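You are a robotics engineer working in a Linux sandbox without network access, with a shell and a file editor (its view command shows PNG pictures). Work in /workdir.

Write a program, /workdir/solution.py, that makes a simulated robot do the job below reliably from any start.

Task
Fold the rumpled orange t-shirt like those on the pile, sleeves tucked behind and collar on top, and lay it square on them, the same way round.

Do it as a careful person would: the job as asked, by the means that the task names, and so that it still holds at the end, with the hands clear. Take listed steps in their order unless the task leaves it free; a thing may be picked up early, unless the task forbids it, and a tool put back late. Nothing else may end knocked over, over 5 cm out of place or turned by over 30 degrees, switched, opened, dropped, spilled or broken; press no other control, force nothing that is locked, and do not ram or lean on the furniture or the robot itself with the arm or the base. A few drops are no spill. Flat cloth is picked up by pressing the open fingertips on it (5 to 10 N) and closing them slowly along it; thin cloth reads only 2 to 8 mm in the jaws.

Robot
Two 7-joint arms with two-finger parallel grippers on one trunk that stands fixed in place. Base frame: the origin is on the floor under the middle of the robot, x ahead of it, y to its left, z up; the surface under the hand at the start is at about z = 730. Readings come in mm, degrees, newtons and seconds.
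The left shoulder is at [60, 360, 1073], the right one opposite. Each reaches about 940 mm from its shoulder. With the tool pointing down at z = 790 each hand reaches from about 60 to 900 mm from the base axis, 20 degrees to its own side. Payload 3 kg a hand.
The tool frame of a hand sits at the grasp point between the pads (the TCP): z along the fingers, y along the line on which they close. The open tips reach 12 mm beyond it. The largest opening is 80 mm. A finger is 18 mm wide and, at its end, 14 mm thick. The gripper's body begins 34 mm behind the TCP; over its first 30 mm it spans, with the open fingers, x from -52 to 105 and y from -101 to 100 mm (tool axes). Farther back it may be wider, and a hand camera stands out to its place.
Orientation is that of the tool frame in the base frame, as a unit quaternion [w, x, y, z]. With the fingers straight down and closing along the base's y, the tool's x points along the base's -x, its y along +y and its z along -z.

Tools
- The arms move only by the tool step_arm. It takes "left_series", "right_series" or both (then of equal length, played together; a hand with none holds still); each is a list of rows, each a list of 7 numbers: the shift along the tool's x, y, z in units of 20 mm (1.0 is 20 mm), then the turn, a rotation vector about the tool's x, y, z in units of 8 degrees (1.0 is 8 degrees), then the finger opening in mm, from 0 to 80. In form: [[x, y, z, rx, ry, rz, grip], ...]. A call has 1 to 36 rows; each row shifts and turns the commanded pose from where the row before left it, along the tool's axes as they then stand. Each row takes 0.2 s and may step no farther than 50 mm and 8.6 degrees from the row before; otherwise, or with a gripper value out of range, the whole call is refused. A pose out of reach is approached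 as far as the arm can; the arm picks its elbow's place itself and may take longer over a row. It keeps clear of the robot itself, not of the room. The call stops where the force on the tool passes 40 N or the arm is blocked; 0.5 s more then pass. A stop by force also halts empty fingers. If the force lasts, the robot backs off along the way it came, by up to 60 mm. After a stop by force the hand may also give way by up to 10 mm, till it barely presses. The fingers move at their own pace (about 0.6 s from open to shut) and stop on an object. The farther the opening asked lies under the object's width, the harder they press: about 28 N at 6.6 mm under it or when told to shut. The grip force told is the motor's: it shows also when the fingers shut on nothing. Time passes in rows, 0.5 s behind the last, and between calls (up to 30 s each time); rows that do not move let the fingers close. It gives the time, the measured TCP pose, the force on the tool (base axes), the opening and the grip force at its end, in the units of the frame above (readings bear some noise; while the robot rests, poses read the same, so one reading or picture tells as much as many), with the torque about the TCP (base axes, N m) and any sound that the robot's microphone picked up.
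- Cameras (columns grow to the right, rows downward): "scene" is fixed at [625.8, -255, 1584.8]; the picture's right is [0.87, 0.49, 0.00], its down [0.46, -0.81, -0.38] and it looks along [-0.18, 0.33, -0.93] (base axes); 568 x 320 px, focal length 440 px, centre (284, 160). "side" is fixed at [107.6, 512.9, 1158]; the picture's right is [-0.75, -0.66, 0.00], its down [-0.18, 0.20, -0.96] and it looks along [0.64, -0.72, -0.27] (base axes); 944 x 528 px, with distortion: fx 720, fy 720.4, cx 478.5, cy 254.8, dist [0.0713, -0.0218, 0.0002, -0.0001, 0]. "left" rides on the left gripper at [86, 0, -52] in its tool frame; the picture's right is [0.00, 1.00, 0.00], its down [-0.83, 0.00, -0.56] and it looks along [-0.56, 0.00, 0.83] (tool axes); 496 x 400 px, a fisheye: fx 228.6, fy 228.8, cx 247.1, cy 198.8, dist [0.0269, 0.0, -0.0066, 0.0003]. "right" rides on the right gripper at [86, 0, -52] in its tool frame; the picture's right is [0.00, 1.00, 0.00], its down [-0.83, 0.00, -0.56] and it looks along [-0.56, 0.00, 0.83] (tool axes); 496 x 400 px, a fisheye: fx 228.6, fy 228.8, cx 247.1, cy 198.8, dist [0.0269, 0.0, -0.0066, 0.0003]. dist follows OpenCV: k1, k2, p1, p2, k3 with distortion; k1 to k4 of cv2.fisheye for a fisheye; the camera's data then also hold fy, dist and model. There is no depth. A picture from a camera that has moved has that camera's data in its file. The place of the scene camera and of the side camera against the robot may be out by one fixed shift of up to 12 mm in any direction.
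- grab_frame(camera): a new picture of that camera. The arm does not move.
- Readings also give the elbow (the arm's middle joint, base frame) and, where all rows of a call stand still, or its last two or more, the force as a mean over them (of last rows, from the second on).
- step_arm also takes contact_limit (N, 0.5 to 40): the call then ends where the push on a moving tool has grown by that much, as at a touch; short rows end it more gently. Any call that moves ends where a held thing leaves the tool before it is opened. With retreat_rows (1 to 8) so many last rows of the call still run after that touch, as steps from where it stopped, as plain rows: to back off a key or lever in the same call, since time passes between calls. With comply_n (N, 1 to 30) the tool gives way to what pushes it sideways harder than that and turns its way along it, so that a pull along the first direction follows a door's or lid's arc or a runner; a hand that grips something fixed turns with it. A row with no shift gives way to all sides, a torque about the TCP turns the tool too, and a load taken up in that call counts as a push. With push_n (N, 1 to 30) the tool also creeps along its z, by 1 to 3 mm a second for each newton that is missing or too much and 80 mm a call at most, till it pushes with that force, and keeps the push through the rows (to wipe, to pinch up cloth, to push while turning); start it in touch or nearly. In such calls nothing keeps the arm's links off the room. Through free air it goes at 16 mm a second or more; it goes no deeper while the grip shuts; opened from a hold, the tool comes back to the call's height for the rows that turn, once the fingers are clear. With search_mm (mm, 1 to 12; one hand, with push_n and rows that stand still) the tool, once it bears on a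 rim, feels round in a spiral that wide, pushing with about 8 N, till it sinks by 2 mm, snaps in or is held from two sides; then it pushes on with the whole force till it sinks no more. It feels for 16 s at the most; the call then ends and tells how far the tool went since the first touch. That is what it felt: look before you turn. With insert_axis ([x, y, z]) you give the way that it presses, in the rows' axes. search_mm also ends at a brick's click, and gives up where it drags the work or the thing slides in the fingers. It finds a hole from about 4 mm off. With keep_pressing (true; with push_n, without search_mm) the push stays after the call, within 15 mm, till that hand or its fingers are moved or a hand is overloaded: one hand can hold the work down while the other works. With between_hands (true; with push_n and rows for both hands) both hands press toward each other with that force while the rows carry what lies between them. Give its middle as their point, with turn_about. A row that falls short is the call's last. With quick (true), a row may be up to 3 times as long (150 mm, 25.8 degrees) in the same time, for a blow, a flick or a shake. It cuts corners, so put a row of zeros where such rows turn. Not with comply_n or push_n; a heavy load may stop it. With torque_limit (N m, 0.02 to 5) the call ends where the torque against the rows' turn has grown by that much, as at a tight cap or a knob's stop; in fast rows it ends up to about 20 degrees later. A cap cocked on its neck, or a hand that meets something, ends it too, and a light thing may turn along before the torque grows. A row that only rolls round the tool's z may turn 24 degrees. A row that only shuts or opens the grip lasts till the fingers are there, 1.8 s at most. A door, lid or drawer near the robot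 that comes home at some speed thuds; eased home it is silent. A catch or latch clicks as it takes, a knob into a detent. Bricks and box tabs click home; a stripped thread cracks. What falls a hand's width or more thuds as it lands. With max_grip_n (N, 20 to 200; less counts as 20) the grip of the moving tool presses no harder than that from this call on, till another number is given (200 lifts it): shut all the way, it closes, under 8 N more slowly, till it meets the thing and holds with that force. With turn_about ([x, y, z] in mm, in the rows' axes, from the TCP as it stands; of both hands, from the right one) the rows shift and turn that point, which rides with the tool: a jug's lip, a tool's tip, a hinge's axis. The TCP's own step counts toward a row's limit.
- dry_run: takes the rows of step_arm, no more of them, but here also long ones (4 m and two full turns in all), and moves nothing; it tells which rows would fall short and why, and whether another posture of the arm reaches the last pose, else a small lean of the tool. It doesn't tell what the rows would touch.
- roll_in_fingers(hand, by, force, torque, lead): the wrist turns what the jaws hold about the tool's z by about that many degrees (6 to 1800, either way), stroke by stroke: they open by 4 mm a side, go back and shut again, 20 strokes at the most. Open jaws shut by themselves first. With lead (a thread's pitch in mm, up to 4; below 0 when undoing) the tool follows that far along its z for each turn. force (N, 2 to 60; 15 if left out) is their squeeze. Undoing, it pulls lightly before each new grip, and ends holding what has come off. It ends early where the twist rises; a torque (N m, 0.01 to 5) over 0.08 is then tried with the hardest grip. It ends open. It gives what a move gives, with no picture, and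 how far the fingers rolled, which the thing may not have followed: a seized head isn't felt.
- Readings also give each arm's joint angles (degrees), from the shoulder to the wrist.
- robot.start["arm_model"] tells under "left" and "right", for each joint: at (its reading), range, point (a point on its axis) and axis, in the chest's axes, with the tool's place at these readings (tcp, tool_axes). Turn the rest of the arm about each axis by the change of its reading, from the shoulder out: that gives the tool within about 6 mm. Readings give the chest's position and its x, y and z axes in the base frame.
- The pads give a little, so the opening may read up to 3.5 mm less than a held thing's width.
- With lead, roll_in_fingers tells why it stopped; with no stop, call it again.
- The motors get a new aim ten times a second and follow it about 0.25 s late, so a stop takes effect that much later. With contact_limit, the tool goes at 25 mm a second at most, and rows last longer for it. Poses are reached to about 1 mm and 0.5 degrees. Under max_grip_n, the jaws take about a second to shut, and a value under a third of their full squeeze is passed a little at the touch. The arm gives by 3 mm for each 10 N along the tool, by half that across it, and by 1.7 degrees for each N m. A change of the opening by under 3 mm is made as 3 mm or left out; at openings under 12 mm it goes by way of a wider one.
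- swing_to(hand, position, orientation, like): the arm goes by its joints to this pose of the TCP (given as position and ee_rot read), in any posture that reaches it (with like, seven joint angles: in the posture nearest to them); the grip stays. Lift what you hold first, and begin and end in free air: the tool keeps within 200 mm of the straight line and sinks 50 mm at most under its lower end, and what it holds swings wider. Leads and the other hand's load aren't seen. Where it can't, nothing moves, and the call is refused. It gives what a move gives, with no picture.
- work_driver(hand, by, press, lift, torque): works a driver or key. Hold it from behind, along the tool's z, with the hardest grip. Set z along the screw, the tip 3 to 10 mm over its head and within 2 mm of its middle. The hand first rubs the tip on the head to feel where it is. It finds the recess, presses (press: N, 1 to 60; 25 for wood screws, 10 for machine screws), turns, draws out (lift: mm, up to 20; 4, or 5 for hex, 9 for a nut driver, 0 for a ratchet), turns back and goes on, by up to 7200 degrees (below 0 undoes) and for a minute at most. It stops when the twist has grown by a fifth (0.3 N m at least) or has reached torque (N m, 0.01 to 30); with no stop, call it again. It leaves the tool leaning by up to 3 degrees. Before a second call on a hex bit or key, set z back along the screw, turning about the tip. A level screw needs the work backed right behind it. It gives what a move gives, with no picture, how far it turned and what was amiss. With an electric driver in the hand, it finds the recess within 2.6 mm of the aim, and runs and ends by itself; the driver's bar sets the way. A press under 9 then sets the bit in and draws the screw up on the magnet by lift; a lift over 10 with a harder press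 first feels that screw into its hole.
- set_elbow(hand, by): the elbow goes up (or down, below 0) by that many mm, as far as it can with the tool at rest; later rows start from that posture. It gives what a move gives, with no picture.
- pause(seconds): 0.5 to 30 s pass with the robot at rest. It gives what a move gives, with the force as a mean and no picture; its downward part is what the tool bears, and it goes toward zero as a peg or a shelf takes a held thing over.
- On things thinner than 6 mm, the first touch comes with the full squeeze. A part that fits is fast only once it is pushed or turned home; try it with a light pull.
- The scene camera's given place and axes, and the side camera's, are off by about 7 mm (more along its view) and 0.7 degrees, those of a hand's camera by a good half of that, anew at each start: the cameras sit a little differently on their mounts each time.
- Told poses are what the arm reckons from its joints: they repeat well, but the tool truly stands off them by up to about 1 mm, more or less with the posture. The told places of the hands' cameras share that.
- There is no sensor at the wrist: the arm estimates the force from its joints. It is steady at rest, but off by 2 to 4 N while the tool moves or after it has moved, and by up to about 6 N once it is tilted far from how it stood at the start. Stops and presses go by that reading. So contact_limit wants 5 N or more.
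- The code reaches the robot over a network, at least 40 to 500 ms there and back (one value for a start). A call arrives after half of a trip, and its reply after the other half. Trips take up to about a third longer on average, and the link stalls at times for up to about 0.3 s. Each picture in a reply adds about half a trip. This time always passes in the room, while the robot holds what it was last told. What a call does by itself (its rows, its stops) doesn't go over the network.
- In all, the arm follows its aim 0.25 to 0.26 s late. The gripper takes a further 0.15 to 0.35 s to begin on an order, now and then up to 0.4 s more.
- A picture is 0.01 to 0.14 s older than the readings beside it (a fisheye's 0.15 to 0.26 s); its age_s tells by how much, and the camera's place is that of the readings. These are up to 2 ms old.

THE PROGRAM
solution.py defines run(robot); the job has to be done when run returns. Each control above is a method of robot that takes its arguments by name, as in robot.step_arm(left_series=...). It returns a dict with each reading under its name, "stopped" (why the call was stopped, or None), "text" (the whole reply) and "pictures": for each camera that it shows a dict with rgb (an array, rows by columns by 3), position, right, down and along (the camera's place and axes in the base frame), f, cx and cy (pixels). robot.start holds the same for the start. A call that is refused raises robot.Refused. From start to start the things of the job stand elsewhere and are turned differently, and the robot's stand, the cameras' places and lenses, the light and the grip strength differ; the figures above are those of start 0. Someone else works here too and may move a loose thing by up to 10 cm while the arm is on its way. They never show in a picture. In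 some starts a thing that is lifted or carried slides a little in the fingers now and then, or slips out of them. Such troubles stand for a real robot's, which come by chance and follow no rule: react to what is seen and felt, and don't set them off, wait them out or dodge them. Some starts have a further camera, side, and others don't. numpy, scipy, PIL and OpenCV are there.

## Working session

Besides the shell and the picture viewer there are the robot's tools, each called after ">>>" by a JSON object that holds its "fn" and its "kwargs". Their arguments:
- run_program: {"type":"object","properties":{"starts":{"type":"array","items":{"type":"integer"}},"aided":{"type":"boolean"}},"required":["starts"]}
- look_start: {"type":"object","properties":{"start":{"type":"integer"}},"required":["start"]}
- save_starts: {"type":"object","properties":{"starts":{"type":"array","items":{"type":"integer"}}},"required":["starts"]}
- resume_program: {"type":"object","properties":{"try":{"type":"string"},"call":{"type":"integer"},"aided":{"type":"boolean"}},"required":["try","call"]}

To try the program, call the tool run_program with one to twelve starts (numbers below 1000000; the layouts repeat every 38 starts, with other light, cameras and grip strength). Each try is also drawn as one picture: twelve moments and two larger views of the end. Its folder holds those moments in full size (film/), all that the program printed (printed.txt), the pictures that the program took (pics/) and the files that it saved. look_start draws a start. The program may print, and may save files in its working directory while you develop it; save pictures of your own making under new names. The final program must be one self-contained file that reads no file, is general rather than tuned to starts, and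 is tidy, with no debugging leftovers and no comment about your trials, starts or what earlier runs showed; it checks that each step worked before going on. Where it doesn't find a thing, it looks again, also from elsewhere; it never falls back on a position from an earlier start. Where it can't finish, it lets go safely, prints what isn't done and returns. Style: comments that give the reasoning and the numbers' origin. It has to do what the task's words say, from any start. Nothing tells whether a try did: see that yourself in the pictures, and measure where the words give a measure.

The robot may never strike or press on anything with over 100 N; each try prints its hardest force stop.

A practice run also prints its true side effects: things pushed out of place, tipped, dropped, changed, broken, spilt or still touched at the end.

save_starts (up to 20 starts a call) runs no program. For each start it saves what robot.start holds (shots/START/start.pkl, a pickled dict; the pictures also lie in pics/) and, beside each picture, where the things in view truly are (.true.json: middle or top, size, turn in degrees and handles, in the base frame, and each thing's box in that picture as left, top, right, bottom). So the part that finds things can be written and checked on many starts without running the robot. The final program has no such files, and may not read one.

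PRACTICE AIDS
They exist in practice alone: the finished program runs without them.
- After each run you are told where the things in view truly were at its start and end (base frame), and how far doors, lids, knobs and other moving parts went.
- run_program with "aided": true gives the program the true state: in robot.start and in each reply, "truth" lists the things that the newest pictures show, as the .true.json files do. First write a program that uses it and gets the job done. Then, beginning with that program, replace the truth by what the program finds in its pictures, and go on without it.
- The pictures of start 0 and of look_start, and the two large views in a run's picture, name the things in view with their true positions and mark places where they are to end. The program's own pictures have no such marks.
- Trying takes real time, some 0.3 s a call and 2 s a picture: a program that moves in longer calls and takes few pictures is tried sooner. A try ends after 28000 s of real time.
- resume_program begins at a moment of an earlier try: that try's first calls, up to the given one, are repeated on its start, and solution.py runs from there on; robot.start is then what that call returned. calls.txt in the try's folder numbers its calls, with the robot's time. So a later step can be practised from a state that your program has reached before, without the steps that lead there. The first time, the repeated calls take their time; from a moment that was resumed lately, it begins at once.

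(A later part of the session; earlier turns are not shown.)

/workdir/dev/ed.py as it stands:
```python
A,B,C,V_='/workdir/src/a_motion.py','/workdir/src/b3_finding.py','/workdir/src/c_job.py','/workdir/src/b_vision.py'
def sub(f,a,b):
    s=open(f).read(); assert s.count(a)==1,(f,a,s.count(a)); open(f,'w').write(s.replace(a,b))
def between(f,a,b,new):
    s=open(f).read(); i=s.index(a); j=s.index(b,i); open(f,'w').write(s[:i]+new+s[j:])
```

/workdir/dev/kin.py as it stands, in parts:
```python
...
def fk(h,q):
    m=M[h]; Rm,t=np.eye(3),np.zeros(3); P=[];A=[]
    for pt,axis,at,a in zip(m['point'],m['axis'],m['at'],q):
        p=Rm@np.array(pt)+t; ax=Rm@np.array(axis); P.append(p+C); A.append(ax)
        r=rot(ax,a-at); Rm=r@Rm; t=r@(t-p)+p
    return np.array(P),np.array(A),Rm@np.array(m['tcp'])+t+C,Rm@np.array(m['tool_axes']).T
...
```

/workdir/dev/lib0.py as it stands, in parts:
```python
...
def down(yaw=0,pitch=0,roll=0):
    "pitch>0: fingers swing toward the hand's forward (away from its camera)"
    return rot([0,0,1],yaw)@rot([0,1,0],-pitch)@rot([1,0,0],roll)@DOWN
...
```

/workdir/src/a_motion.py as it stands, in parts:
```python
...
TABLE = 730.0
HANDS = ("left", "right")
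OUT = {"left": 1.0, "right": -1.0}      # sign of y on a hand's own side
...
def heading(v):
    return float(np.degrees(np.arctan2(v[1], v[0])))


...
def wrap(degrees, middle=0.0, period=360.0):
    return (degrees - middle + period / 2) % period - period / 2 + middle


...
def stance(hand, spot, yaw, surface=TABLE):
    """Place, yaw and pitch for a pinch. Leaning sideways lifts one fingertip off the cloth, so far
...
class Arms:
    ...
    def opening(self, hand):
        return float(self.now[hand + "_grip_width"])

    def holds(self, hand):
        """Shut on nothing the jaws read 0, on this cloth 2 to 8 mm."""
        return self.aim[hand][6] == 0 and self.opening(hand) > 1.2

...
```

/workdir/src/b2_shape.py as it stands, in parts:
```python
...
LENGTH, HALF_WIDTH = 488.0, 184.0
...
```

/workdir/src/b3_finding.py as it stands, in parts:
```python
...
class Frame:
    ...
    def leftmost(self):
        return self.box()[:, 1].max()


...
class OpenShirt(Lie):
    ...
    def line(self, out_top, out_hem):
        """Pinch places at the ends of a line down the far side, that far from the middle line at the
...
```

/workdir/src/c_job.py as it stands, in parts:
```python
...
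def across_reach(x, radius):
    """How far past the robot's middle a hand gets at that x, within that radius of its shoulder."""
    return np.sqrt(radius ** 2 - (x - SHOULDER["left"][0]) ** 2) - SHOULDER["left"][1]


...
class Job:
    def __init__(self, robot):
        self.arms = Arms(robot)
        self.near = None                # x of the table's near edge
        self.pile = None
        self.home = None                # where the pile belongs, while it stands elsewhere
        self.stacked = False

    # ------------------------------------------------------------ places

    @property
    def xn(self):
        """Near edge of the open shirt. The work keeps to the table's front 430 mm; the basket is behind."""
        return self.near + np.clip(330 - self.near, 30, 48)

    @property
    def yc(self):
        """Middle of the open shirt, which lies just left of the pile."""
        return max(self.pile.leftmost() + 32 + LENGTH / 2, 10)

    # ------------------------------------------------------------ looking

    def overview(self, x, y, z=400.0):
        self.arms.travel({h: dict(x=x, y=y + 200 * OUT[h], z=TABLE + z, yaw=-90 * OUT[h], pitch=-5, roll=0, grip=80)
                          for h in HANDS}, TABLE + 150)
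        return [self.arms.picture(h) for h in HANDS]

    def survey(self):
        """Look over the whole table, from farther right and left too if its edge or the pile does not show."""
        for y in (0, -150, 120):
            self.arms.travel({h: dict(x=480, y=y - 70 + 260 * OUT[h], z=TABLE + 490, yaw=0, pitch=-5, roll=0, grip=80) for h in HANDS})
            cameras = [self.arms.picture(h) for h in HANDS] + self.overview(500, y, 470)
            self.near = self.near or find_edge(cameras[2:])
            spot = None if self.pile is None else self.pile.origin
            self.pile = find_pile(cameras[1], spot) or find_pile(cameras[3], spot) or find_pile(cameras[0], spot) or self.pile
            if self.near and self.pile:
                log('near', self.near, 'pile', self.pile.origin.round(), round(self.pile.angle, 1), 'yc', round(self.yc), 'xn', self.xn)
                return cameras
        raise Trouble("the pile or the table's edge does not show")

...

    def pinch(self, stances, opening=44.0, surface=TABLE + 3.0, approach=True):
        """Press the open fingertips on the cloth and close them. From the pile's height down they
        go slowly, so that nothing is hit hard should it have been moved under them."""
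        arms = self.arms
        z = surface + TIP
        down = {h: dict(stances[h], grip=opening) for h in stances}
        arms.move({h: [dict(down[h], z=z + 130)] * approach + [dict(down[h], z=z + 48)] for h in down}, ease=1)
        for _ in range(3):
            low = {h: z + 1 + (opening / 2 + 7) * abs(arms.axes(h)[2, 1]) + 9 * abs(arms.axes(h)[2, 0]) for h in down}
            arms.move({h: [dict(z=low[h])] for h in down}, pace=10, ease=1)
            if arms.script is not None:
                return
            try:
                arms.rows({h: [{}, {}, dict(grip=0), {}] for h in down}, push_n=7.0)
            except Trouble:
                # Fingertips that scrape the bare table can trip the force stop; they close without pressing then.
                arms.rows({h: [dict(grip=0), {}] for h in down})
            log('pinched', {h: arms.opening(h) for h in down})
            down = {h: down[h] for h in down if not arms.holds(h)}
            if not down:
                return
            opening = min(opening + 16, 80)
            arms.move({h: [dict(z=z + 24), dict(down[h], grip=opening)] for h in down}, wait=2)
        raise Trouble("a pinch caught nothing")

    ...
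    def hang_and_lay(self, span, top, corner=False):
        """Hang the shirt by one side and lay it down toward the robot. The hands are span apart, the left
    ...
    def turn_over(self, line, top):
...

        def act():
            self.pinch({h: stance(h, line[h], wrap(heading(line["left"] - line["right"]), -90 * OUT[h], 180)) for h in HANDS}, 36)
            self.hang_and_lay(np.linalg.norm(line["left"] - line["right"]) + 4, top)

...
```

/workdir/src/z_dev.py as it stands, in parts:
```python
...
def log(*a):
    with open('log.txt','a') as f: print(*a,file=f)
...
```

```bash
cd /workdir && python3 dev/sheet.py 021 6,7,28 'd\d\d_lie' 7 300 0.42; grep -v '^#.* pic' runs/021_start0/log.txt | sed -n '8,22p' | cut -c1-330; echo; grep -n -B8 -A1 TROUBLE runs/021_start26/log.txt | cut -c1-330; echo; grep -B9 TROUBLE runs/021_start10/log.txt | cut -c1-330
```

```text
#10 [53s t=21.7] step 4 {'push_n': 7.0} | l [638,76,745] F[1,-3,8] w3.6 q[25,46,2,103,-2,31,-75] 
pinched {'left': 3.6}
#11 [106s t=26.0] step 24  | l [559,-89,1204] F[0,-2,-3] w3.6 q[40,23,2,67,0,90,6] stopped in row 17 (left hand): the force on the tool passed its limit at 40 N (the readings are from after the stop); the commanded pose is now the measured one
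TROUBLE a move fell short: stopped in row 17 (left hand): the force on the tool passed its limit at 40 N (the readings are from after the stop); the commanded pose is now the measured one ['run', 'work', 'open_up', 'draw_out', 'move', '_play']
#12 [117s t=28.3] step 1  | r [431,-560,1130] F[1,1,0] w60.1 q[6,-28,-29,135,-14,71,-106] 
#13 [123s t=29.4] step 1  | r [429,-561,1130] F[1,2,0] w60.1 q[5,-28,-29,135,-14,71,-106] 
#14 [140s t=31.9] step 8  | l [557,33,1250] F[1,-3,-2] w3.6 q[30,7,4,83,-1,90,-56] 
#15 [173s t=35.2] step 12  | l [556,31,820] F[0,-1,1] w3.6 q[31,30,3,117,-2,33,-56] 
#16 [190s t=36.8] step 1  | l [558,32,820] F[0,-1,0] w60.1 q[31,30,2,117,-2,33,-55] 
#17 [207s t=38.5] step 4  | l [557,33,980] F[0,-2,0] w60.1 q[29,14,4,115,-1,52,-56] 
#18 [211s t=39.5] step 1  | l [558,33,980] F[0,-2,0] w60.1 q[30,14,4,115,-1,52,-55] 
#19 [213s t=43.0] step 13  | l [431,561,1128] F[0,-2,-2] w60.1 q[5,-28,-29,135,-13,70,-107] 

83-variant far 2 depth {'left': np.float64(35.473418242726524), 'right': np.float64(32.47341824272644)} land 1 release 0
84-half hem [396. -40.] drawn 58 top [374. 289.] 227
85-#70 [2015s t=172.1] step 13  | l [448,464,951] F[0,0,-2] w45.8 q[60,-12,-73,139,-15,66,-178] | r [287,236,950] F[0,0,0] w46.0 q[47,25,25,105,-13,53,-107] 
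86-#71 [2020s t=175.5] swin 0 {'hand': 'left'} | l [450,465,950] F[2,-1,2] w45.8 q[-26,-4,12,140,-3,63,-188] 
87-#72 [2021s t=176.4] swin 0 {'hand': 'right'} | r [290,237,950] F[0,0,0] w46.0 q[49,25,22,105,-12,53,-108] 
88-#73 dry every row is in reach
89-PERFORM fold_in_half 36 {(0.5, 0.5): inf}
90-#74 [2026s t=178.1] step 4  | l [449,425,903] F[0,1,-3] w45.8 q[-23,1,14,142,-2,57,-183] | r [291,278,904] F[2,0,-1] w46.0 q[52,35,21,96,-15,52,-105] stopped in row 3 (left hand): the arm was blocked (arm near the other arm); the commanded pose is now the measured one
91:TROUBLE a move fell short: stopped in row 3 (left hand): the arm was blocked (arm near the other arm); the commanded pose is now the measured one ['run', 'work', 'fold_in_half', 'perform', 'act', 'pinch_abreast', 'move', '_play']
92-#75 [2028s t=179.3] step 1  | l [449,424,906] F[1,0,-2] w60.0 q[-23,1,14,142,-2,57,-183] 

#140 [3136s t=304.6] swin 0 {'hand': 'left'} | l [406,288,950] F[-1,2,0] w80.0 q[10,-12,0,148,3,63,-174] 
#141 [3143s t=308.3] swin 0 {'hand': 'right'} | r [246,73,950] F[1,0,-1] w79.8 q[66,-2,1,141,0,41,69] 
PERFORM carry 20 {(0.5, 0.5): 6, (0.0, 0.5): 6, (0.5, 0.0): 7, (0.5, 1.0): 6, (1.0, 0.5): 6, (0.0, 0.0): 7, (0.0, 1.0): 6, (1.0, 0.0): 6, (1.0, 1.0): 6}
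#142 [3146s t=309.9] step 4  | l [405,177,830] F[1,1,1] w80.0 q[18,11,8,145,9,43,-164] | r [244,184,831] F[0,-1,1] w79.8 q[68,26,3,122,-2,32,74] 
#143 [3150s t=311.0] step 2  | l [406,179,798] F[-1,1,3] w80.0 q[18,16,8,144,9,39,-165] | r [247,183,798] F[0,0,1] w79.8 q[68,30,3,121,-2,28,74] 
#144 [3170s t=313.0] step 6  | l [406,178,755] F[-2,1,3] w80.0 q[18,23,8,143,9,33,-165] | r [246,183,752] F[1,1,5] w79.8 q[69,37,2,120,-3,23,75] 
#145 [3235s t=316.8] step 4 {'push_n': 7.0} | l [405,178,753] F[0,0,8] w8.4 q[17,24,8,143,9,32,-165] | r [246,184,750] F[2,1,7] w6.9 q[69,37,2,119,-3,24,75] 
pinched {'left': 8.4, 'right': 6.9}
#146 [3272s t=321.0] step 33  | l [402,319,985] F[0,2,2] w8.4 q[21,-18,-16,148,0,68,-164] | r [250,319,982] F[0,2,0] w6.7 q[70,33,5,85,-3,63,71]  right hand out of reach, approached as far as the arm can: row 14 (row 14: the arm would meet the other arm; short by 26.0 mm and 5.0 degrees)
TROUBLE a move fell short: out of reach ['run', 'work', 'carry', 'perform', 'act', 'follow', 'move', '_play']
```

View /workdir/view/a.jpg

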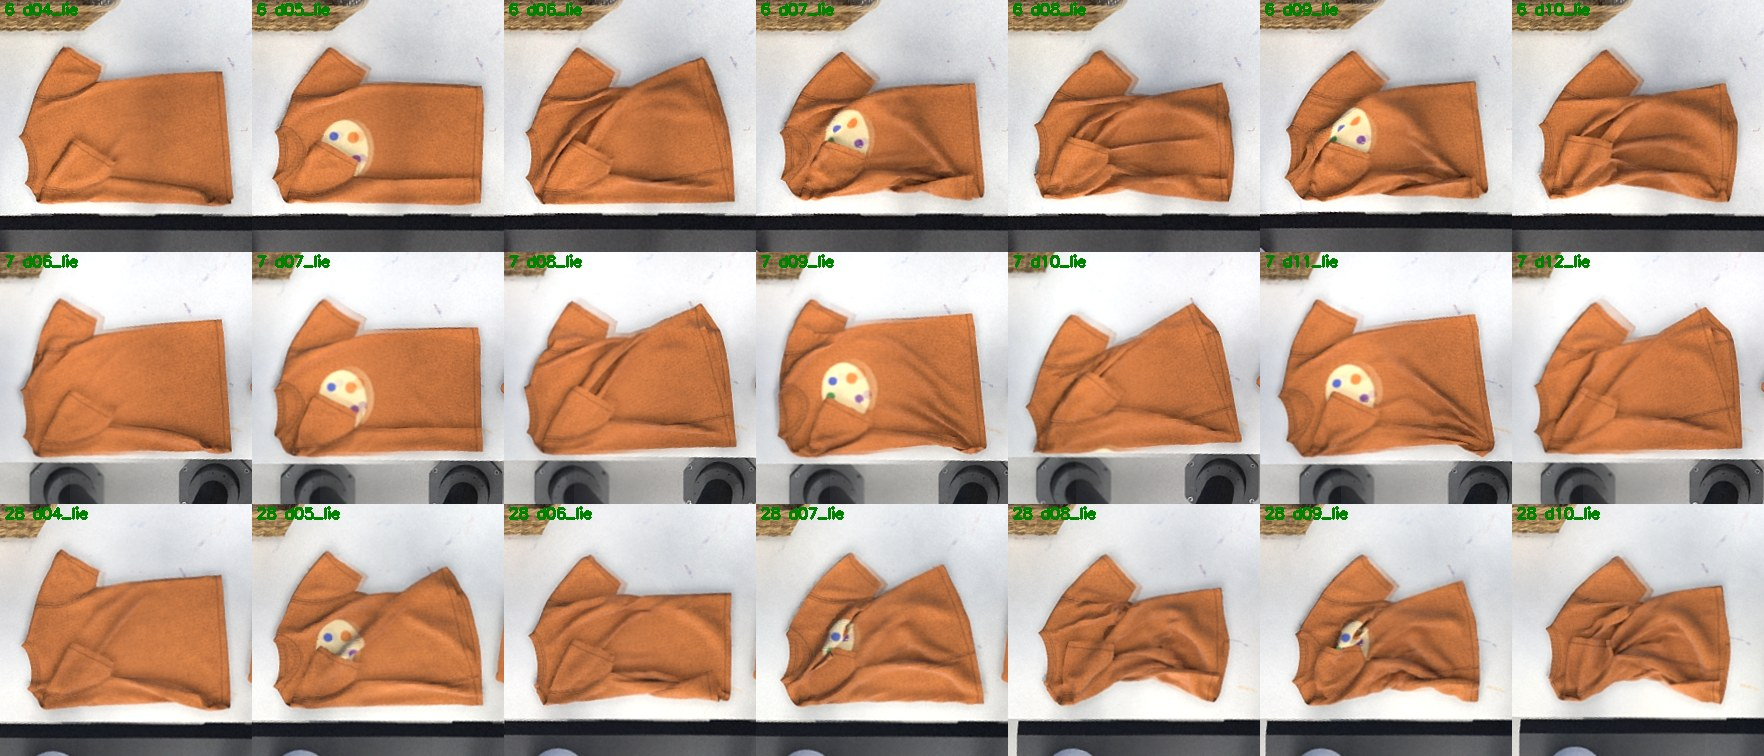

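```bash
cd /workdir && cat > dev/hemp.py <<'E'
import glob,re,numpy as np,sys
rows=[]
for r in sys.argv[1:]:
  for d in sorted(glob.glob(f'/workdir/runs/{r}_start*')):
    L=open(d+'/log.txt').read().split('\n'); C=None; lie=None
    for i,l in enumerate(L):
        if 'own_corners' in l: C=np.array(eval(re.search(r'own_corners=(\S+)',l).group(1)),float)
        if l.startswith('lie'): lie=l
        if l.startswith('PERFORM turn_over') and 'True fold' in lie:
            j=next((k for k in range(i,len(L)) if 'push_n' in L[k]),None); k=next((k for k in range(i,len(L)) if L[k].startswith('lie')),None)
            if j is None or k is None: continue
            m=re.search(r'\| r (\[\S+\]) F(\S+) w(\S+) q(\S+)',L[j]); p=np.array(eval(m.group(1)))
            a,b=sorted(C[:2,:2],key=lambda c:-c[0]); u=(b-a)/np.linalg.norm(b-a); n=np.array([u[1],-u[0]]); n*=np.sign(n[1])
            rows.append((round(float((p[:2]-a)@n),1),round(float((p[:2]-a)@u)),int(p[2]),float(m.group(3)),int(re.search(r'hem (\d+)',L[k]).group(1)),d[14:],'up' if 'up True' in lie else 'dn'))
for r in sorted(rows): print(*r)
E
python3 dev/hemp.py 020 021 | column -c 200; grep -E '^(near|pile|shove|route|return|PERFORM carry)|pic' runs/021_start35/log.txt | sed 's/^\(#[0-9]*\).* P\[\(.*\) P\[/\1 P[\2 P[/' | cut -c1-110 | tail -22; python3 - <<'E'
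import pickle; L=pickle.load(open('/workdir/dev/layouts.pkl','rb')); print(type(L)); print(L[0] if not isinstance(L,dict) else list(L.items())[0])
E
```

```text
#66 pic left corners=[[606,-87,741],[561,363,738],[369,350,739],[386,-103,737]] top_z=764 own_corners=[[573,-9
route 130 [(0, 60)]
#78 pic left corners=[[593,-19,741],[569,221,735],[357,191,737],[374,-38,738]] top_z=915 own_corners=[[559,-22
#79 pic right corners=[[593,-19,741],[569,221,735],[357,192,737],[374,-38,738]] top_z=915 own_corners=[[559,-2
#85 pic left corners=[[598,-11,739],[563,215,750],[354,175,747],[375,-38,736]] top_z=790 own_corners=[[565,-15
#90 P[680,-269]-20 P[676,-275]-22
pile [ 691. -273.] -19.4
route 150 [(0, 80)]
shove 0 80 right 0 [ 838. -325.  747.]
#98 P[615,-246]-19 P[617,-256]-21
pile [ 624. -251.] -19.0
route 0 []
PERFORM carry 20 {(0.5, 0.5): inf}
#113 P[615,-246]-19 P[617,-256]-21
#114 P[615,-246]-19 P[617,-256]-21
#121 P[587,-283]-30 P[605,-266]-28
return 71 0 0.4
route 141 [(180, np.float64(70.85448143304718))]
shove 180 71 right 0 [ 473. -199.  747.]
#133 P[675,-308]-22 P[688,-295]-20
return -20 -6 7.5
route 50 []
<class 'dict'>
(0, (np.float64(340.0), [686.0, -355.0], 1.0))bash: column: command not found
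Exception ignored on flushing sys.stdout:
BrokenPipeError: [Errno 32] Broken pipe
```

```bash
cd /workdir && cat dev/kin.py; grep -A14 'PERFORM carry' runs/021_start35/log.txt | cut -c1-250
```

```text
"capsule model of the two arms"
import pickle,glob,re,numpy as np
from scipy.spatial.transform import Rotation as R
S=pickle.load(open('/workdir/shots/0/start.pkl','rb')); M=S['arm_model']; C=np.array([0,0,1072.7])
def rot(ax,deg):
    a=np.radians(deg); K=np.array([[0,-ax[2],ax[1]],[ax[2],0,-ax[0]],[-ax[1],ax[0],0]]); return np.eye(3)+np.sin(a)*K+(1-np.cos(a))*K@K
def fk(h,q):
    m=M[h]; Rm,t=np.eye(3),np.zeros(3); P=[];A=[]
    for pt,axis,at,a in zip(m['point'],m['axis'],m['at'],q):
        p=Rm@np.array(pt)+t; ax=Rm@np.array(axis); P.append(p+C); A.append(ax)
        r=rot(ax,a-at); Rm=r@Rm; t=r@(t-p)+p
    return np.array(P),np.array(A),Rm@np.array(m['tcp'])+t+C,Rm@np.array(m['tool_axes']).T
def segs(h,q):
    P,A,t,r=fk(h,q); z=r[:,2]; w=t-207*z
    return {'base':(P[0]-[0,0,330],P[0]),'upper':(P[0],P[2]),'elbow':(P[2],P[3]),'fore':(P[3],P[4]),'w56':(P[4],w),'w7':(w-40*z,t-100*z),
            'hand':(t-65*z+75*r[:,1],t-65*z-75*r[:,1]),'cam':(t-55*z+60*r[:,0],t-55*z+85*r[:,0])}
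def sd(a,b):
    s=np.linspace(0,1,15)[:,None]; return np.linalg.norm((a[0]+s*(a[1]-a[0]))[:,None]-(b[0]+s*(b[1]-b[0]))[None],axis=2).min()
RAD=dict(base=70,upper=65,elbow=65,fore=60,w56=55,w7=48,hand=32,cam=25)
def gaps(ql,qr):
    a,b=segs('left',ql),segs('right',qr)
    return sorted((round(sd(a[i],b[j])-RAD[i]-RAD[j]),i,j) for i in a for j in b)
if __name__=='__main__':
    rows=[]
    for f in glob.glob('/workdir/runs/01[5-9]_start*/log.txt'):
        for l in open(f):
            q=re.findall(r' q(\[[-\d,]+\])',l)
            if len(q)==2: 
                g=gaps(eval(q[0]),eval(q[1]))
                if g[0][0]<90 or 'blocked' in l or 'passed' in l: rows.append((g[0][0],f[14:25],l.split()[0],g[:2],'BLOCKED' if 'other arm' in l else 'FORCE' if 'passed' in l else ''))
    rows.sort()
    for r in rows[:22]: print(*r)
    print('...')
    for r in rows[22:]:
        if r[-1]: print(*r)
def ik(h,pos,axes,q0,hold=None):
    "damped least squares from q0; hold: wanted q3"
    q=np.array(q0,float)
    for it in range(60):
        P,A,t,r=fk(h,q); e=np.r_[pos-t,200*R.from_matrix(axes@r.T).as_rotvec()]
        J=np.radians(1)*np.array([np.r_[np.cross(a,t-p),200*a] for p,a in zip(P,A)]).T
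        d=J.T@np.linalg.solve(J@J.T+0.01*np.eye(6),e)
        if hold is not None:
            N=np.eye(7)-np.linalg.pinv(J)@J; d+=N[:,2]*0.5*(hold-q[2])/max(N[2,2],0.05)
        q+=d*min(1,15/max(abs(d).max(),1e-9))
    return q,np.linalg.norm(e)
PERFORM carry 20 {(0.5, 0.5): inf}
#108 [2636s t=223.0] step 4  | l [568,12,830] F[0,1,0] w79.9 q[2,47,36,94,-18,66,-129] | r [411,-13,830] F[-1,-1,0] w79.9 q[39,16,5,143,-2,14,36] 
#109 [2638s t=223.9] step 2  | l [569,12,799] F[0,-2,1] w79.9 q[3,50,35,94,-19,63,-129] | r [411,-13,798] F[0,-1,-1] w79.9 q[39,22,4,142,-3,10,37] 
#110 [2673s t=225.7] step 6  | l [569,12,758] F[1,-1,0] w79.9 q[4,54,33,92,-20,60,-128] | r [410,-12,756] F[-1,0,0] w79.9 q[41,29,3,140,-3,4,37] 
#111 [2895s t=231.9] step 4 {'push_n': 7.0} | l [568,12,753] F[-3,-2,8] w7.8 q[5,55,32,92,-21,60,-128] | r [412,-11,749] F[0,-1,7] w7.3 q[41,30,2,139,-3,3,37] 
pinched {'left': 7.8, 'right': 7.3}
#112 [3028s t=239.4] step 34  | l [562,-147,992] F[-1,1,-2] w4.9 q[11,35,37,92,-2,51,-66] | r [512,-295,994] F[0,0,0] w7.0 q[37,-12,-30,144,-2,45,-62] 
#113 pic side corners=[[591,-142,984],[540,-118,886],[461,-305,824],[549,-308,996]] top_z=1020 own_corners=[[560,-154,989],[518,-285,990],[525,-179,912],[561,-206,934]] lies_open=0.12 neck=[498,-217,969] P[615,-246]-19 P[617,-256]-21
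#114 pic scene corners=[[591,-142,984],[540,-118,886],[460,-305,824],[549,-308,996]] top_z=1020 own_corners=[[560,-154,989],[518,-285,990],[525,-179,912],[561,-206,934]] lies_open=0.12 neck=[498,-217,969] P[615,-246]-19 P[617,-256]-21
#115 [3093s t=243.0] step 14  | l [707,-196,808] F[0,0,1] w4.9 q[26,76,28,46,-10,43,-74] | r [656,-344,808] F[-1,-1,-1] w7.0 q[24,33,-21,120,33,24,-94] 
#116 [3117s t=244.2] step 2  | l [707,-197,801] F[0,-3,4] w4.9 q[24,78,30,45,-10,42,-78] | r [656,-344,798] F[-1,-1,1] w7.0 q[22,35,-21,116,32,32,-93] 
#117 [3221s t=246.2] step 7  | l [742,-209,796] F[1,0,0] w76.7 q[22,86,38,44,-10,18,-94] | r [692,-357,798] F[0,0,0] w77.2 q[20,40,-21,108,32,37,-93] 
#118 [3243s t=248.4] step 7  | l [742,-58,949] F[0,-1,-2] w76.7 q[12,59,31,53,-7,68,-79] | r [692,-356,950] F[-1,-1,0] w77.2 q[26,24,-29,108,22,51,-86] 
#119 [3248s t=253.0] step 16  | l [430,558,1129] F[0,-2,-1] w76.7 q[-40,-25,11,135,5,70,-122] 
#120 [3252s t=254.7] step 5  | r [623,-270,1070] F[1,0,1] w79.9 q[44,8,-31,110,-17,68,-69] 
```

```bash
cd /workdir && python3 dev/hemp.py 020 021 | paste - - - | cut -c1-200; python3 - <<'E'
import sys; sys.path.insert(0,'dev')
from kin import *
for h,q in (('left',[26,76,28,46,-10,43,-74]),('left',[22,86,38,44,-10,18,-94]),('right',[24,33,-21,120,33,24,-94]),('right',[20,40,-21,108,32,37,-93])):
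    P,A,t,r=fk(h,q); print(h,t.round(),r[:,2].round(2),r[:,0].round(2),[(t+r@[x,y,-34]).round().astype(int).tolist() for x,y in((-31,-100),(-31,100),(31,-100),(31,100),(105,0),(-52,0))])
E
python3 - <<'E'
import json,glob,numpy as np,pickle
L=pickle.load(open('/workdir/dev/layouts.pkl','rb'))
for n in range(38):
    B=[t for f in glob.glob(f'/workdir/shots/{n}/pics/*.true.json') for t in (lambda j:j if isinstance(j,list) else j.get('things',j))(json.load(open(f))) if 'basket' in t['name']]
    near,c,a=L[n]; lm=c[1]+122*abs(np.sin(np.radians(a)))+107.5*np.cos(np.radians(a))
    b=B[0] if B else None
    print(n,int(near),[int(v) for v in c],int(a),'lm',int(lm),*( ['basket dx',int(b['centre'][0]-b['size'][1]/2-near),'y',int(b['centre'][1]-b['size'][0]/2),'dy',int(b['centre'][1]-b['size'][0]/2-lm)] if b else []),end=' | ' if n%2==0 else '\n')
print(b)
E
```

```text
0.5 50 745 2.5 282 021_start10 up	3.8 45 745 4.0 288 021_start7 dn	4.3 46 745 3.2 286 021_start35 dn
5.2 44 746 4.7 282 021_start13 dn	5.4 22 745 4.1 286 020_start49 up	5.4 56 745 3.9 274 020_start48 dn
5.5 52 745 3.0 272 021_start21 dn	6.0 26 745 2.4 342 021_start7 up	6.0 56 745 3.5 266 020_start38 dn
6.2 43 745 2.4 334 021_start7 up	6.3 43 745 3.6 282 020_start51 dn	7.5 45 745 3.5 280 021_start21 up
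7.5 46 745 3.1 268 020_start48 up	7.5 49 745 3.4 270 020_start44 dn	7.5 50 745 3.4 262 020_start38 up
7.6 33 745 3.6 276 020_start51 up	7.8 47 745 6.5 273 020_start66 dn	7.8 51 745 3.6 270 021_start11 dn
7.8 56 745 2.5 316 021_start28 dn	7.9 17 745 2.4 280 021_start7 up	8.0 36 745 2.7 280 021_start35 up
8.0 49 745 3.8 270 021_start6 dn	8.1 42 745 3.6 276 021_start26 up	8.1 50 745 2.5 341 021_start6 up
8.3 52 746 3.5 270 020_start59 dn	8.5 34 745 3.4 282 020_start39 dn	8.7 50 745 3.2 280 021_start26 dn
9.3 33 745 3.5 286 020_start49 dn	9.3 55 746 2.8 262 021_start2 dn	9.4 40 746 4.0 278 021_start13 up
9.4 44 745 2.7 278 020_start45 dn	9.7 47 745 3.4 280 020_start44 up	9.9 44 745 3.8 282 021_start1 dn
10.6 41 745 4.3 276 020_start66 up	10.7 36 745 4.3 272 020_start45 up	10.7 52 746 2.6 262 021_start2 up
10.9 47 745 3.2 278 020_start73 dn	11.2 41 745 3.2 272 020_start73 up	11.3 58 745 3.2 272 020_start64 dn
12.2 48 745 4.1 278 021_start11 up	12.5 38 745 3.4 278 021_start1 up	12.8 34 746 3.1 282 020_start39 up
13.9 38 745 4.1 272 020_start40 up	14.0 47 745 7.8 278 020_start40 dn	16.2 -3 745 2.3 335 021_start28 dn
20.8 50 746 4.2 266 021_start10 dn		
left [ 700. -203.  811.] [ 0.07 -0.43 -0.9 ] [ 0.35  0.85 -0.39] [[593, -186, 833], [781, -244, 874], [615, -133, 809], [802, -191, 850], [734, -99, 801], [680, -233, 861]]
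left [ 744. -206.  793.] [ 0.3  -0.66 -0.69] [ 0.52  0.72 -0.46] [[637, -183, 775], [797, -228, 887], [670, -139, 747], [830, -183, 858], [788, -108, 768], [706, -221, 841]]
right [ 659. -346.  809.] [ 0.14  0.04 -0.99] [-0.32 -0.94 -0.09] [[758, -351, 857], [570, -286, 834], [738, -409, 852], [551, -344, 829], [621, -447, 834], [671, -298, 847]]
right [ 687. -357.  792.] [ 0.02  0.09 -1.  ] [-0.33 -0.94 -0.09] [[791, -365, 827], [603, -298, 830], [771, -423, 822], [582, -356, 825], [652, -459, 816], [704, -312, 831]]
0 340 [686, -355] 1 lm -245 | 1 432 [703, -377] 31 lm -222
2 456 [668, -204] -28 lm -51 | 3 280 [583, -421] 18 lm -281 basket dx 440 y 180 dy 461
4 324 [672, -410] -18 lm -270 | 5 380 [625, -501] 5 lm -383
6 186 [484, -540] 10 lm -412 | 7 386 [614, -321] -31 lm -166
8 296 [668, -239] -2 lm -127 basket dx 424 y 330 dy 457 | 9 342 [682, -355] -5 lm -237
10 190 [381, -311] -3 lm -197 basket dx 430 y 380 dy 577 | 11 488 [801, -301] -28 lm -148Traceback (most recent call last):
  File "<stdin>", line 5, in <module>
KeyError: 12
```

```bash
cd /workdir && grep -h -iE "trunk|itself|body" runs/*/log.txt runs/*/printed.txt | cut -c1-260 | awk 'NR%4==1' | head -14; python3 - <<'E'
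import pickle,numpy as np
L=pickle.load(open('/workdir/dev/layouts.pkl','rb'))
print(len(L))
for n,(near,c,a) in sorted(L.items()):
    lm=c[1]+122*abs(np.sin(np.radians(a)))+107.5*np.cos(np.radians(a))
    print(n,int(near),[int(v) for v in c],int(a),int(lm),end=' | ')
E
ls dev
```

```text
#64 [782s t=128.4] step 9  | l [335,322,794] F[-1,-1,0] w40.3 | r [335,-62,803] F[1,2,0] w40.3  left hand out of reach, approached as far as the arm can: row 1 (row 1: the arm would meet the robot's body; short by 8.0 mm and 0.0 degrees)
#102 [360s t=307.4] step 9  | l [227,-306,817] F[-1,0,2] w79.8 q[-85,-46,158,93,22,46,61]  left hand out of reach, approached as far as the arm can: row 6 (row 6: the arm would meet the robot's body; short by 17.0 mm and 0.0 degrees)
#96 dry right hand would fall short: row 3, 4, 5, 6, 7, 8, 9, 10 (row 3: the arm would meet the robot's body; short by 16.0 mm and 0.0 degrees; another posture of the arm reaches the last pose)
#114 dry right hand would fall short: row 3, 4, 5, 6, 7, 8, 9 (row 3: the arm would meet the robot's body; short by 17.0 mm and 0.0 degrees; another posture of the arm reaches the last pose)
#76 dry right hand would fall short: row 5, 6, 7, 8, 9, 10 (row 5: the arm would meet the robot's body; short by 6.0 mm and 0.0 degrees; another posture of the arm reaches the last pose)
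#86 dry right hand would fall short: row 5, 6, 7, 8, 9, 10 (row 5: the arm would meet the robot's body; short by 7.0 mm and 0.0 degrees; another posture of the arm reaches the last pose)
#85 dry right hand would fall short: row 3, 4, 12, 13, 14, 15 (row 3: the arm would meet the robot's body; short by 17.0 mm and 0.0 degrees; another posture of the arm reaches the last pose)
near y=300 {'stopped': None, 'text': "left hand would fall short: row 2 (row 2: the arm would meet the robot's body; short by 161.0 mm and 0.0 degrees; no clear posture reaches the last pose from here)", 'left hand would fall short': "row 2 (row 2: the arm wou
37
0 340 [686, -355] 1 -245 | 1 432 [703, -377] 31 -222 | 2 456 [668, -204] -28 -51 | 3 280 [583, -421] 18 -281 | 4 324 [672, -410] -18 -270 | 5 380 [625, -501] 5 -383 | 6 186 [484, -540] 10 -412 | 7 386 [614, -321] -31 -166 | 8 296 [668, -239] -2 -127 | 9 342 [682, -355] -5 -237 | 10 190 [381, -311] -3 -197 | 11 488 [801, -301] -28 -148 | 13 360 [650, -586] 16 -449 | 14 240 [490, -420] -8 -296 | 15 336 [576, -468] 14 -334 | 16 384 [568, -424] 1 -314 | 17 190 [405, -424] 21 -279 | 18 240 [482, -465] -22 -319 | 19 404 [733, -364] 12 -233 | 20 386 [638, -348] -3 -234 | 21 450 [760, -403] 16 -266 | 22 390 [746, -331] -27 -179 | 23 284 [588, -497] -19 -355 | 24 290 [668, -465] -16 -328 | 25 246 [459, -276] -28 -123 | 26 240 [479, -245] 10 -117 | 27 294 [626, -390] -18 -250 | 28 190 [391, -209] -12 -78 | 29 238 [580, -500] -11 -371 | 30 388 [763, -345] -2 -233 | 31 342 [631, -445] -7 -323 | 32 390 [718, -432] -27 -280 | 33 406 [749, -349] -29 -195 | 34 400 [592, -444] 19 -302 | 35 336 [680, -269] -20 -126 | 36 382 [692, -453] 24 -305 | 37 346 [647, -403] 8 -279 | a_motion_014.py
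a_motion_015.py
a_motion_017.py
b3_finding_018.py
b3_finding_019.py
build.sh
c_job_010.py
c_job_014.py
c_job_015.py
c_job_016.py
c_job_017.py
c_job_018.py
c_job_019.py
cam.py
crop.py
ed.py
ends.py
fails.sh
fake.py
fake2.py
fake3.py
fake_script.py
hang.py
hemp.py
kin.py
layouts.pkl
layouts.py
lib0.py
mont.py
routes.py
score.py
sh.py
sheet.py
show.py
sol_008.py
sol_018.py
stages.py
summ.py
t1.py
t10.py
t11.py
t2.py
t3.py
t4.py
t5.py
t6.py
t7.py
t8.py
t9.py
v1.py
v2.py
v3.py
v4.py
x_push.py
x_rehearse.py
zoom.py
```

```bash
cd /workdir && python3 - <<'E'
import runpy,numpy as np
G=runpy.run_path('solution.py'); sp=G['spare_reach']
for z in (800,900,990,1030):
    print(z,[(l,int(max(r for r in np.arange(600,1000.) if sp('left',np.array([60+r,360,z]),np.array([np.sin(np.radians(l)),0,-np.cos(np.radians(l))]))>8))) for l in (0,10,20,30,40,50,60)])
E
cat dev/routes.py
```

```text
800 [(0, 795), (10, 828), (20, 856), (30, 877), (40, 890), (50, 895), (60, 890)]
900 [(0, 798), (10, 833), (20, 864), (30, 889), (40, 907), (50, 917), (60, 919)]
990 [(0, 788), (10, 825), (20, 859), (30, 888), (40, 911), (50, 925), (60, 932)]
1030 [(0, 779), (10, 818), (20, 854), (30, 884), (40, 909), (50, 925), (60, 934)]
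import sys,pickle,runpy,os,numpy as np
sys.path.insert(0,'/workdir/dev')
from layouts import layout
os.makedirs('/tmp/f',exist_ok=True); os.chdir('/tmp/f')
g=runpy.run_path('/workdir/solution.py'); G=g['run'].__globals__; G.update(g); globals().update({k:v for k,v in g.items() if not k.startswith('__')})
class R: 
    def __init__(s,n): s.start=pickle.load(open(f'/workdir/shots/{n}/start.pkl','rb'))
cache='/workdir/dev/layouts.pkl'
if not os.path.exists(cache):
    out={}
    for n in range(38):
        s=layout(n); p=sorted([t for k,t in s.items() if 'folded' in k],key=lambda t:-t['centre'][2]); st=R(n).start
        plan=Plan([st['pictures'][h] for h in HANDS],730.)
        blue=(plan.yellow<-0.25)[:,(PLAN_Y>-500)&(PLAN_Y<300)].mean(1)>0.3
        far=PLAN_X[np.argmax(blue&(PLAN_X>700))]
        if p: out[n]=(far-700,p[0]['centre'][:2],p[0]['yaw']+90)
    pickle.dump(out,open(cache,'wb'))
for n,(near,c,a) in pickle.load(open(cache,'rb')).items():
    j=Job(R(n)); j.near=near; j.pile=home=Frame(c,wrap(a))
    xs=near+np.clip(340-near,40,112)
    legs=j.way_in(min(across_reach(xs+20,800),300)-LENGTH/2); txt=''
    for leg in legs:
        hand,lack,(f,l),j.pile=j.stroke(j.pile,*leg,0.0); txt+=f' {leg}{hand[0]} lack{lack:.0f} r{radius(hand,f[:2]):.0f}-{radius(hand,l[:2]):.0f}'
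    p=j.pile; txt+=f' -> {p.origin.round()} Llead {radius("left",p.place(LEAD,85)):.0f} Rnear {radius("right",p.place(-105,-85)):.0f} |'
    for _ in range(3):
        along,across=j.pile.local(home.origin)
        a_,b=(180 if along>0 else 0,abs(along)),(90 if across<0 else -90,abs(across))
        legs=j.route([[],[a_],[b],[a_,b],[b,a_]],lambda p:max(np.linalg.norm(p.origin-home.origin)-18,0),20.)
        if not legs: break
        hand,lack,(f,l),j.pile=j.stroke(j.pile,*legs[0],20.0); txt+=f' ({legs[0][0]},{legs[0][1]:.0f}){hand[0]} lack{lack:.0f} r{radius(hand,f[:2]):.0f}'
    print(n,'near',int(near),np.round(c).astype(int),round(wrap(a)),txt)
```

```bash
cd /workdir && cp src/c_job.py dev/c_job_021.py && cat > /tmp/e.py <<'E'
from ed import *
# places
sub(C,'''        self.pile = None
        self.home = None ''','''        self.pile = None
        self.yc = 100.0                 # y of the open shirt's middle
        self.home = None ''')
between(C,'    @property\n    def yc(self)','    # ------------------------------------------------------------ looking','''    @property
    def y_limit(self):
        """How far left both hands can work side by side: far out the right one's reach sets that, and
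        near the robot the left arm's foot."""
        return min(across_reach(self.xn + 20, 840), 0.7 * self.xn + 6)

''')
sub(C,'''            if self.near and self.pile:
''','''            if self.near and self.pile:
                self.yc = max(self.pile.leftmost() + 32 + LENGTH / 2, 10)
''')
# pinch: least thickness, tilt
sub(C,'def pinch(self, stances, opening=44.0, surface=TABLE + 3.0, approach=True):','def pinch(self, stances, opening=44.0, surface=TABLE + 3.0, approach=True, least=1.2):')
sub(C,'        for _ in range(3):\n            low =','        for enough in (least, least, 1.2):\n            low =')
sub(C,'down = {h: down[h] for h in down if not arms.holds(h)}','down = {h: down[h] for h in down if arms.opening(h) < enough}')
between(C,'        def act():\n            self.pinch({h: stance(h, line[h]','            self.hang_and_lay(np.linalg','''        along = line["left"] - line["right"]
        stances = {h: stance(h, line[h], wrap(heading(along), -90 * OUT[h], 180)) for h in HANDS}
        stances = {h: dict(stances[h], yaw=stances[h]["yaw"]) for h in HANDS}

        def act():
            self.pinch(stances, 36, least=2.9)
''')
E
PYTHONPATH=dev python3 /tmp/e.py; grep -n "stances = " src/c_job.py
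```

```text
186:            distances = np.linalg.norm(rim - arms.at("left")[:2], axis=1)
255:        stances = {h: stance(h, line[h], wrap(heading(along), -90 * OUT[h], 180)) for h in HANDS}
256:        stances = {h: dict(stances[h], yaw=stances[h]["yaw"]) for h in HANDS}
```

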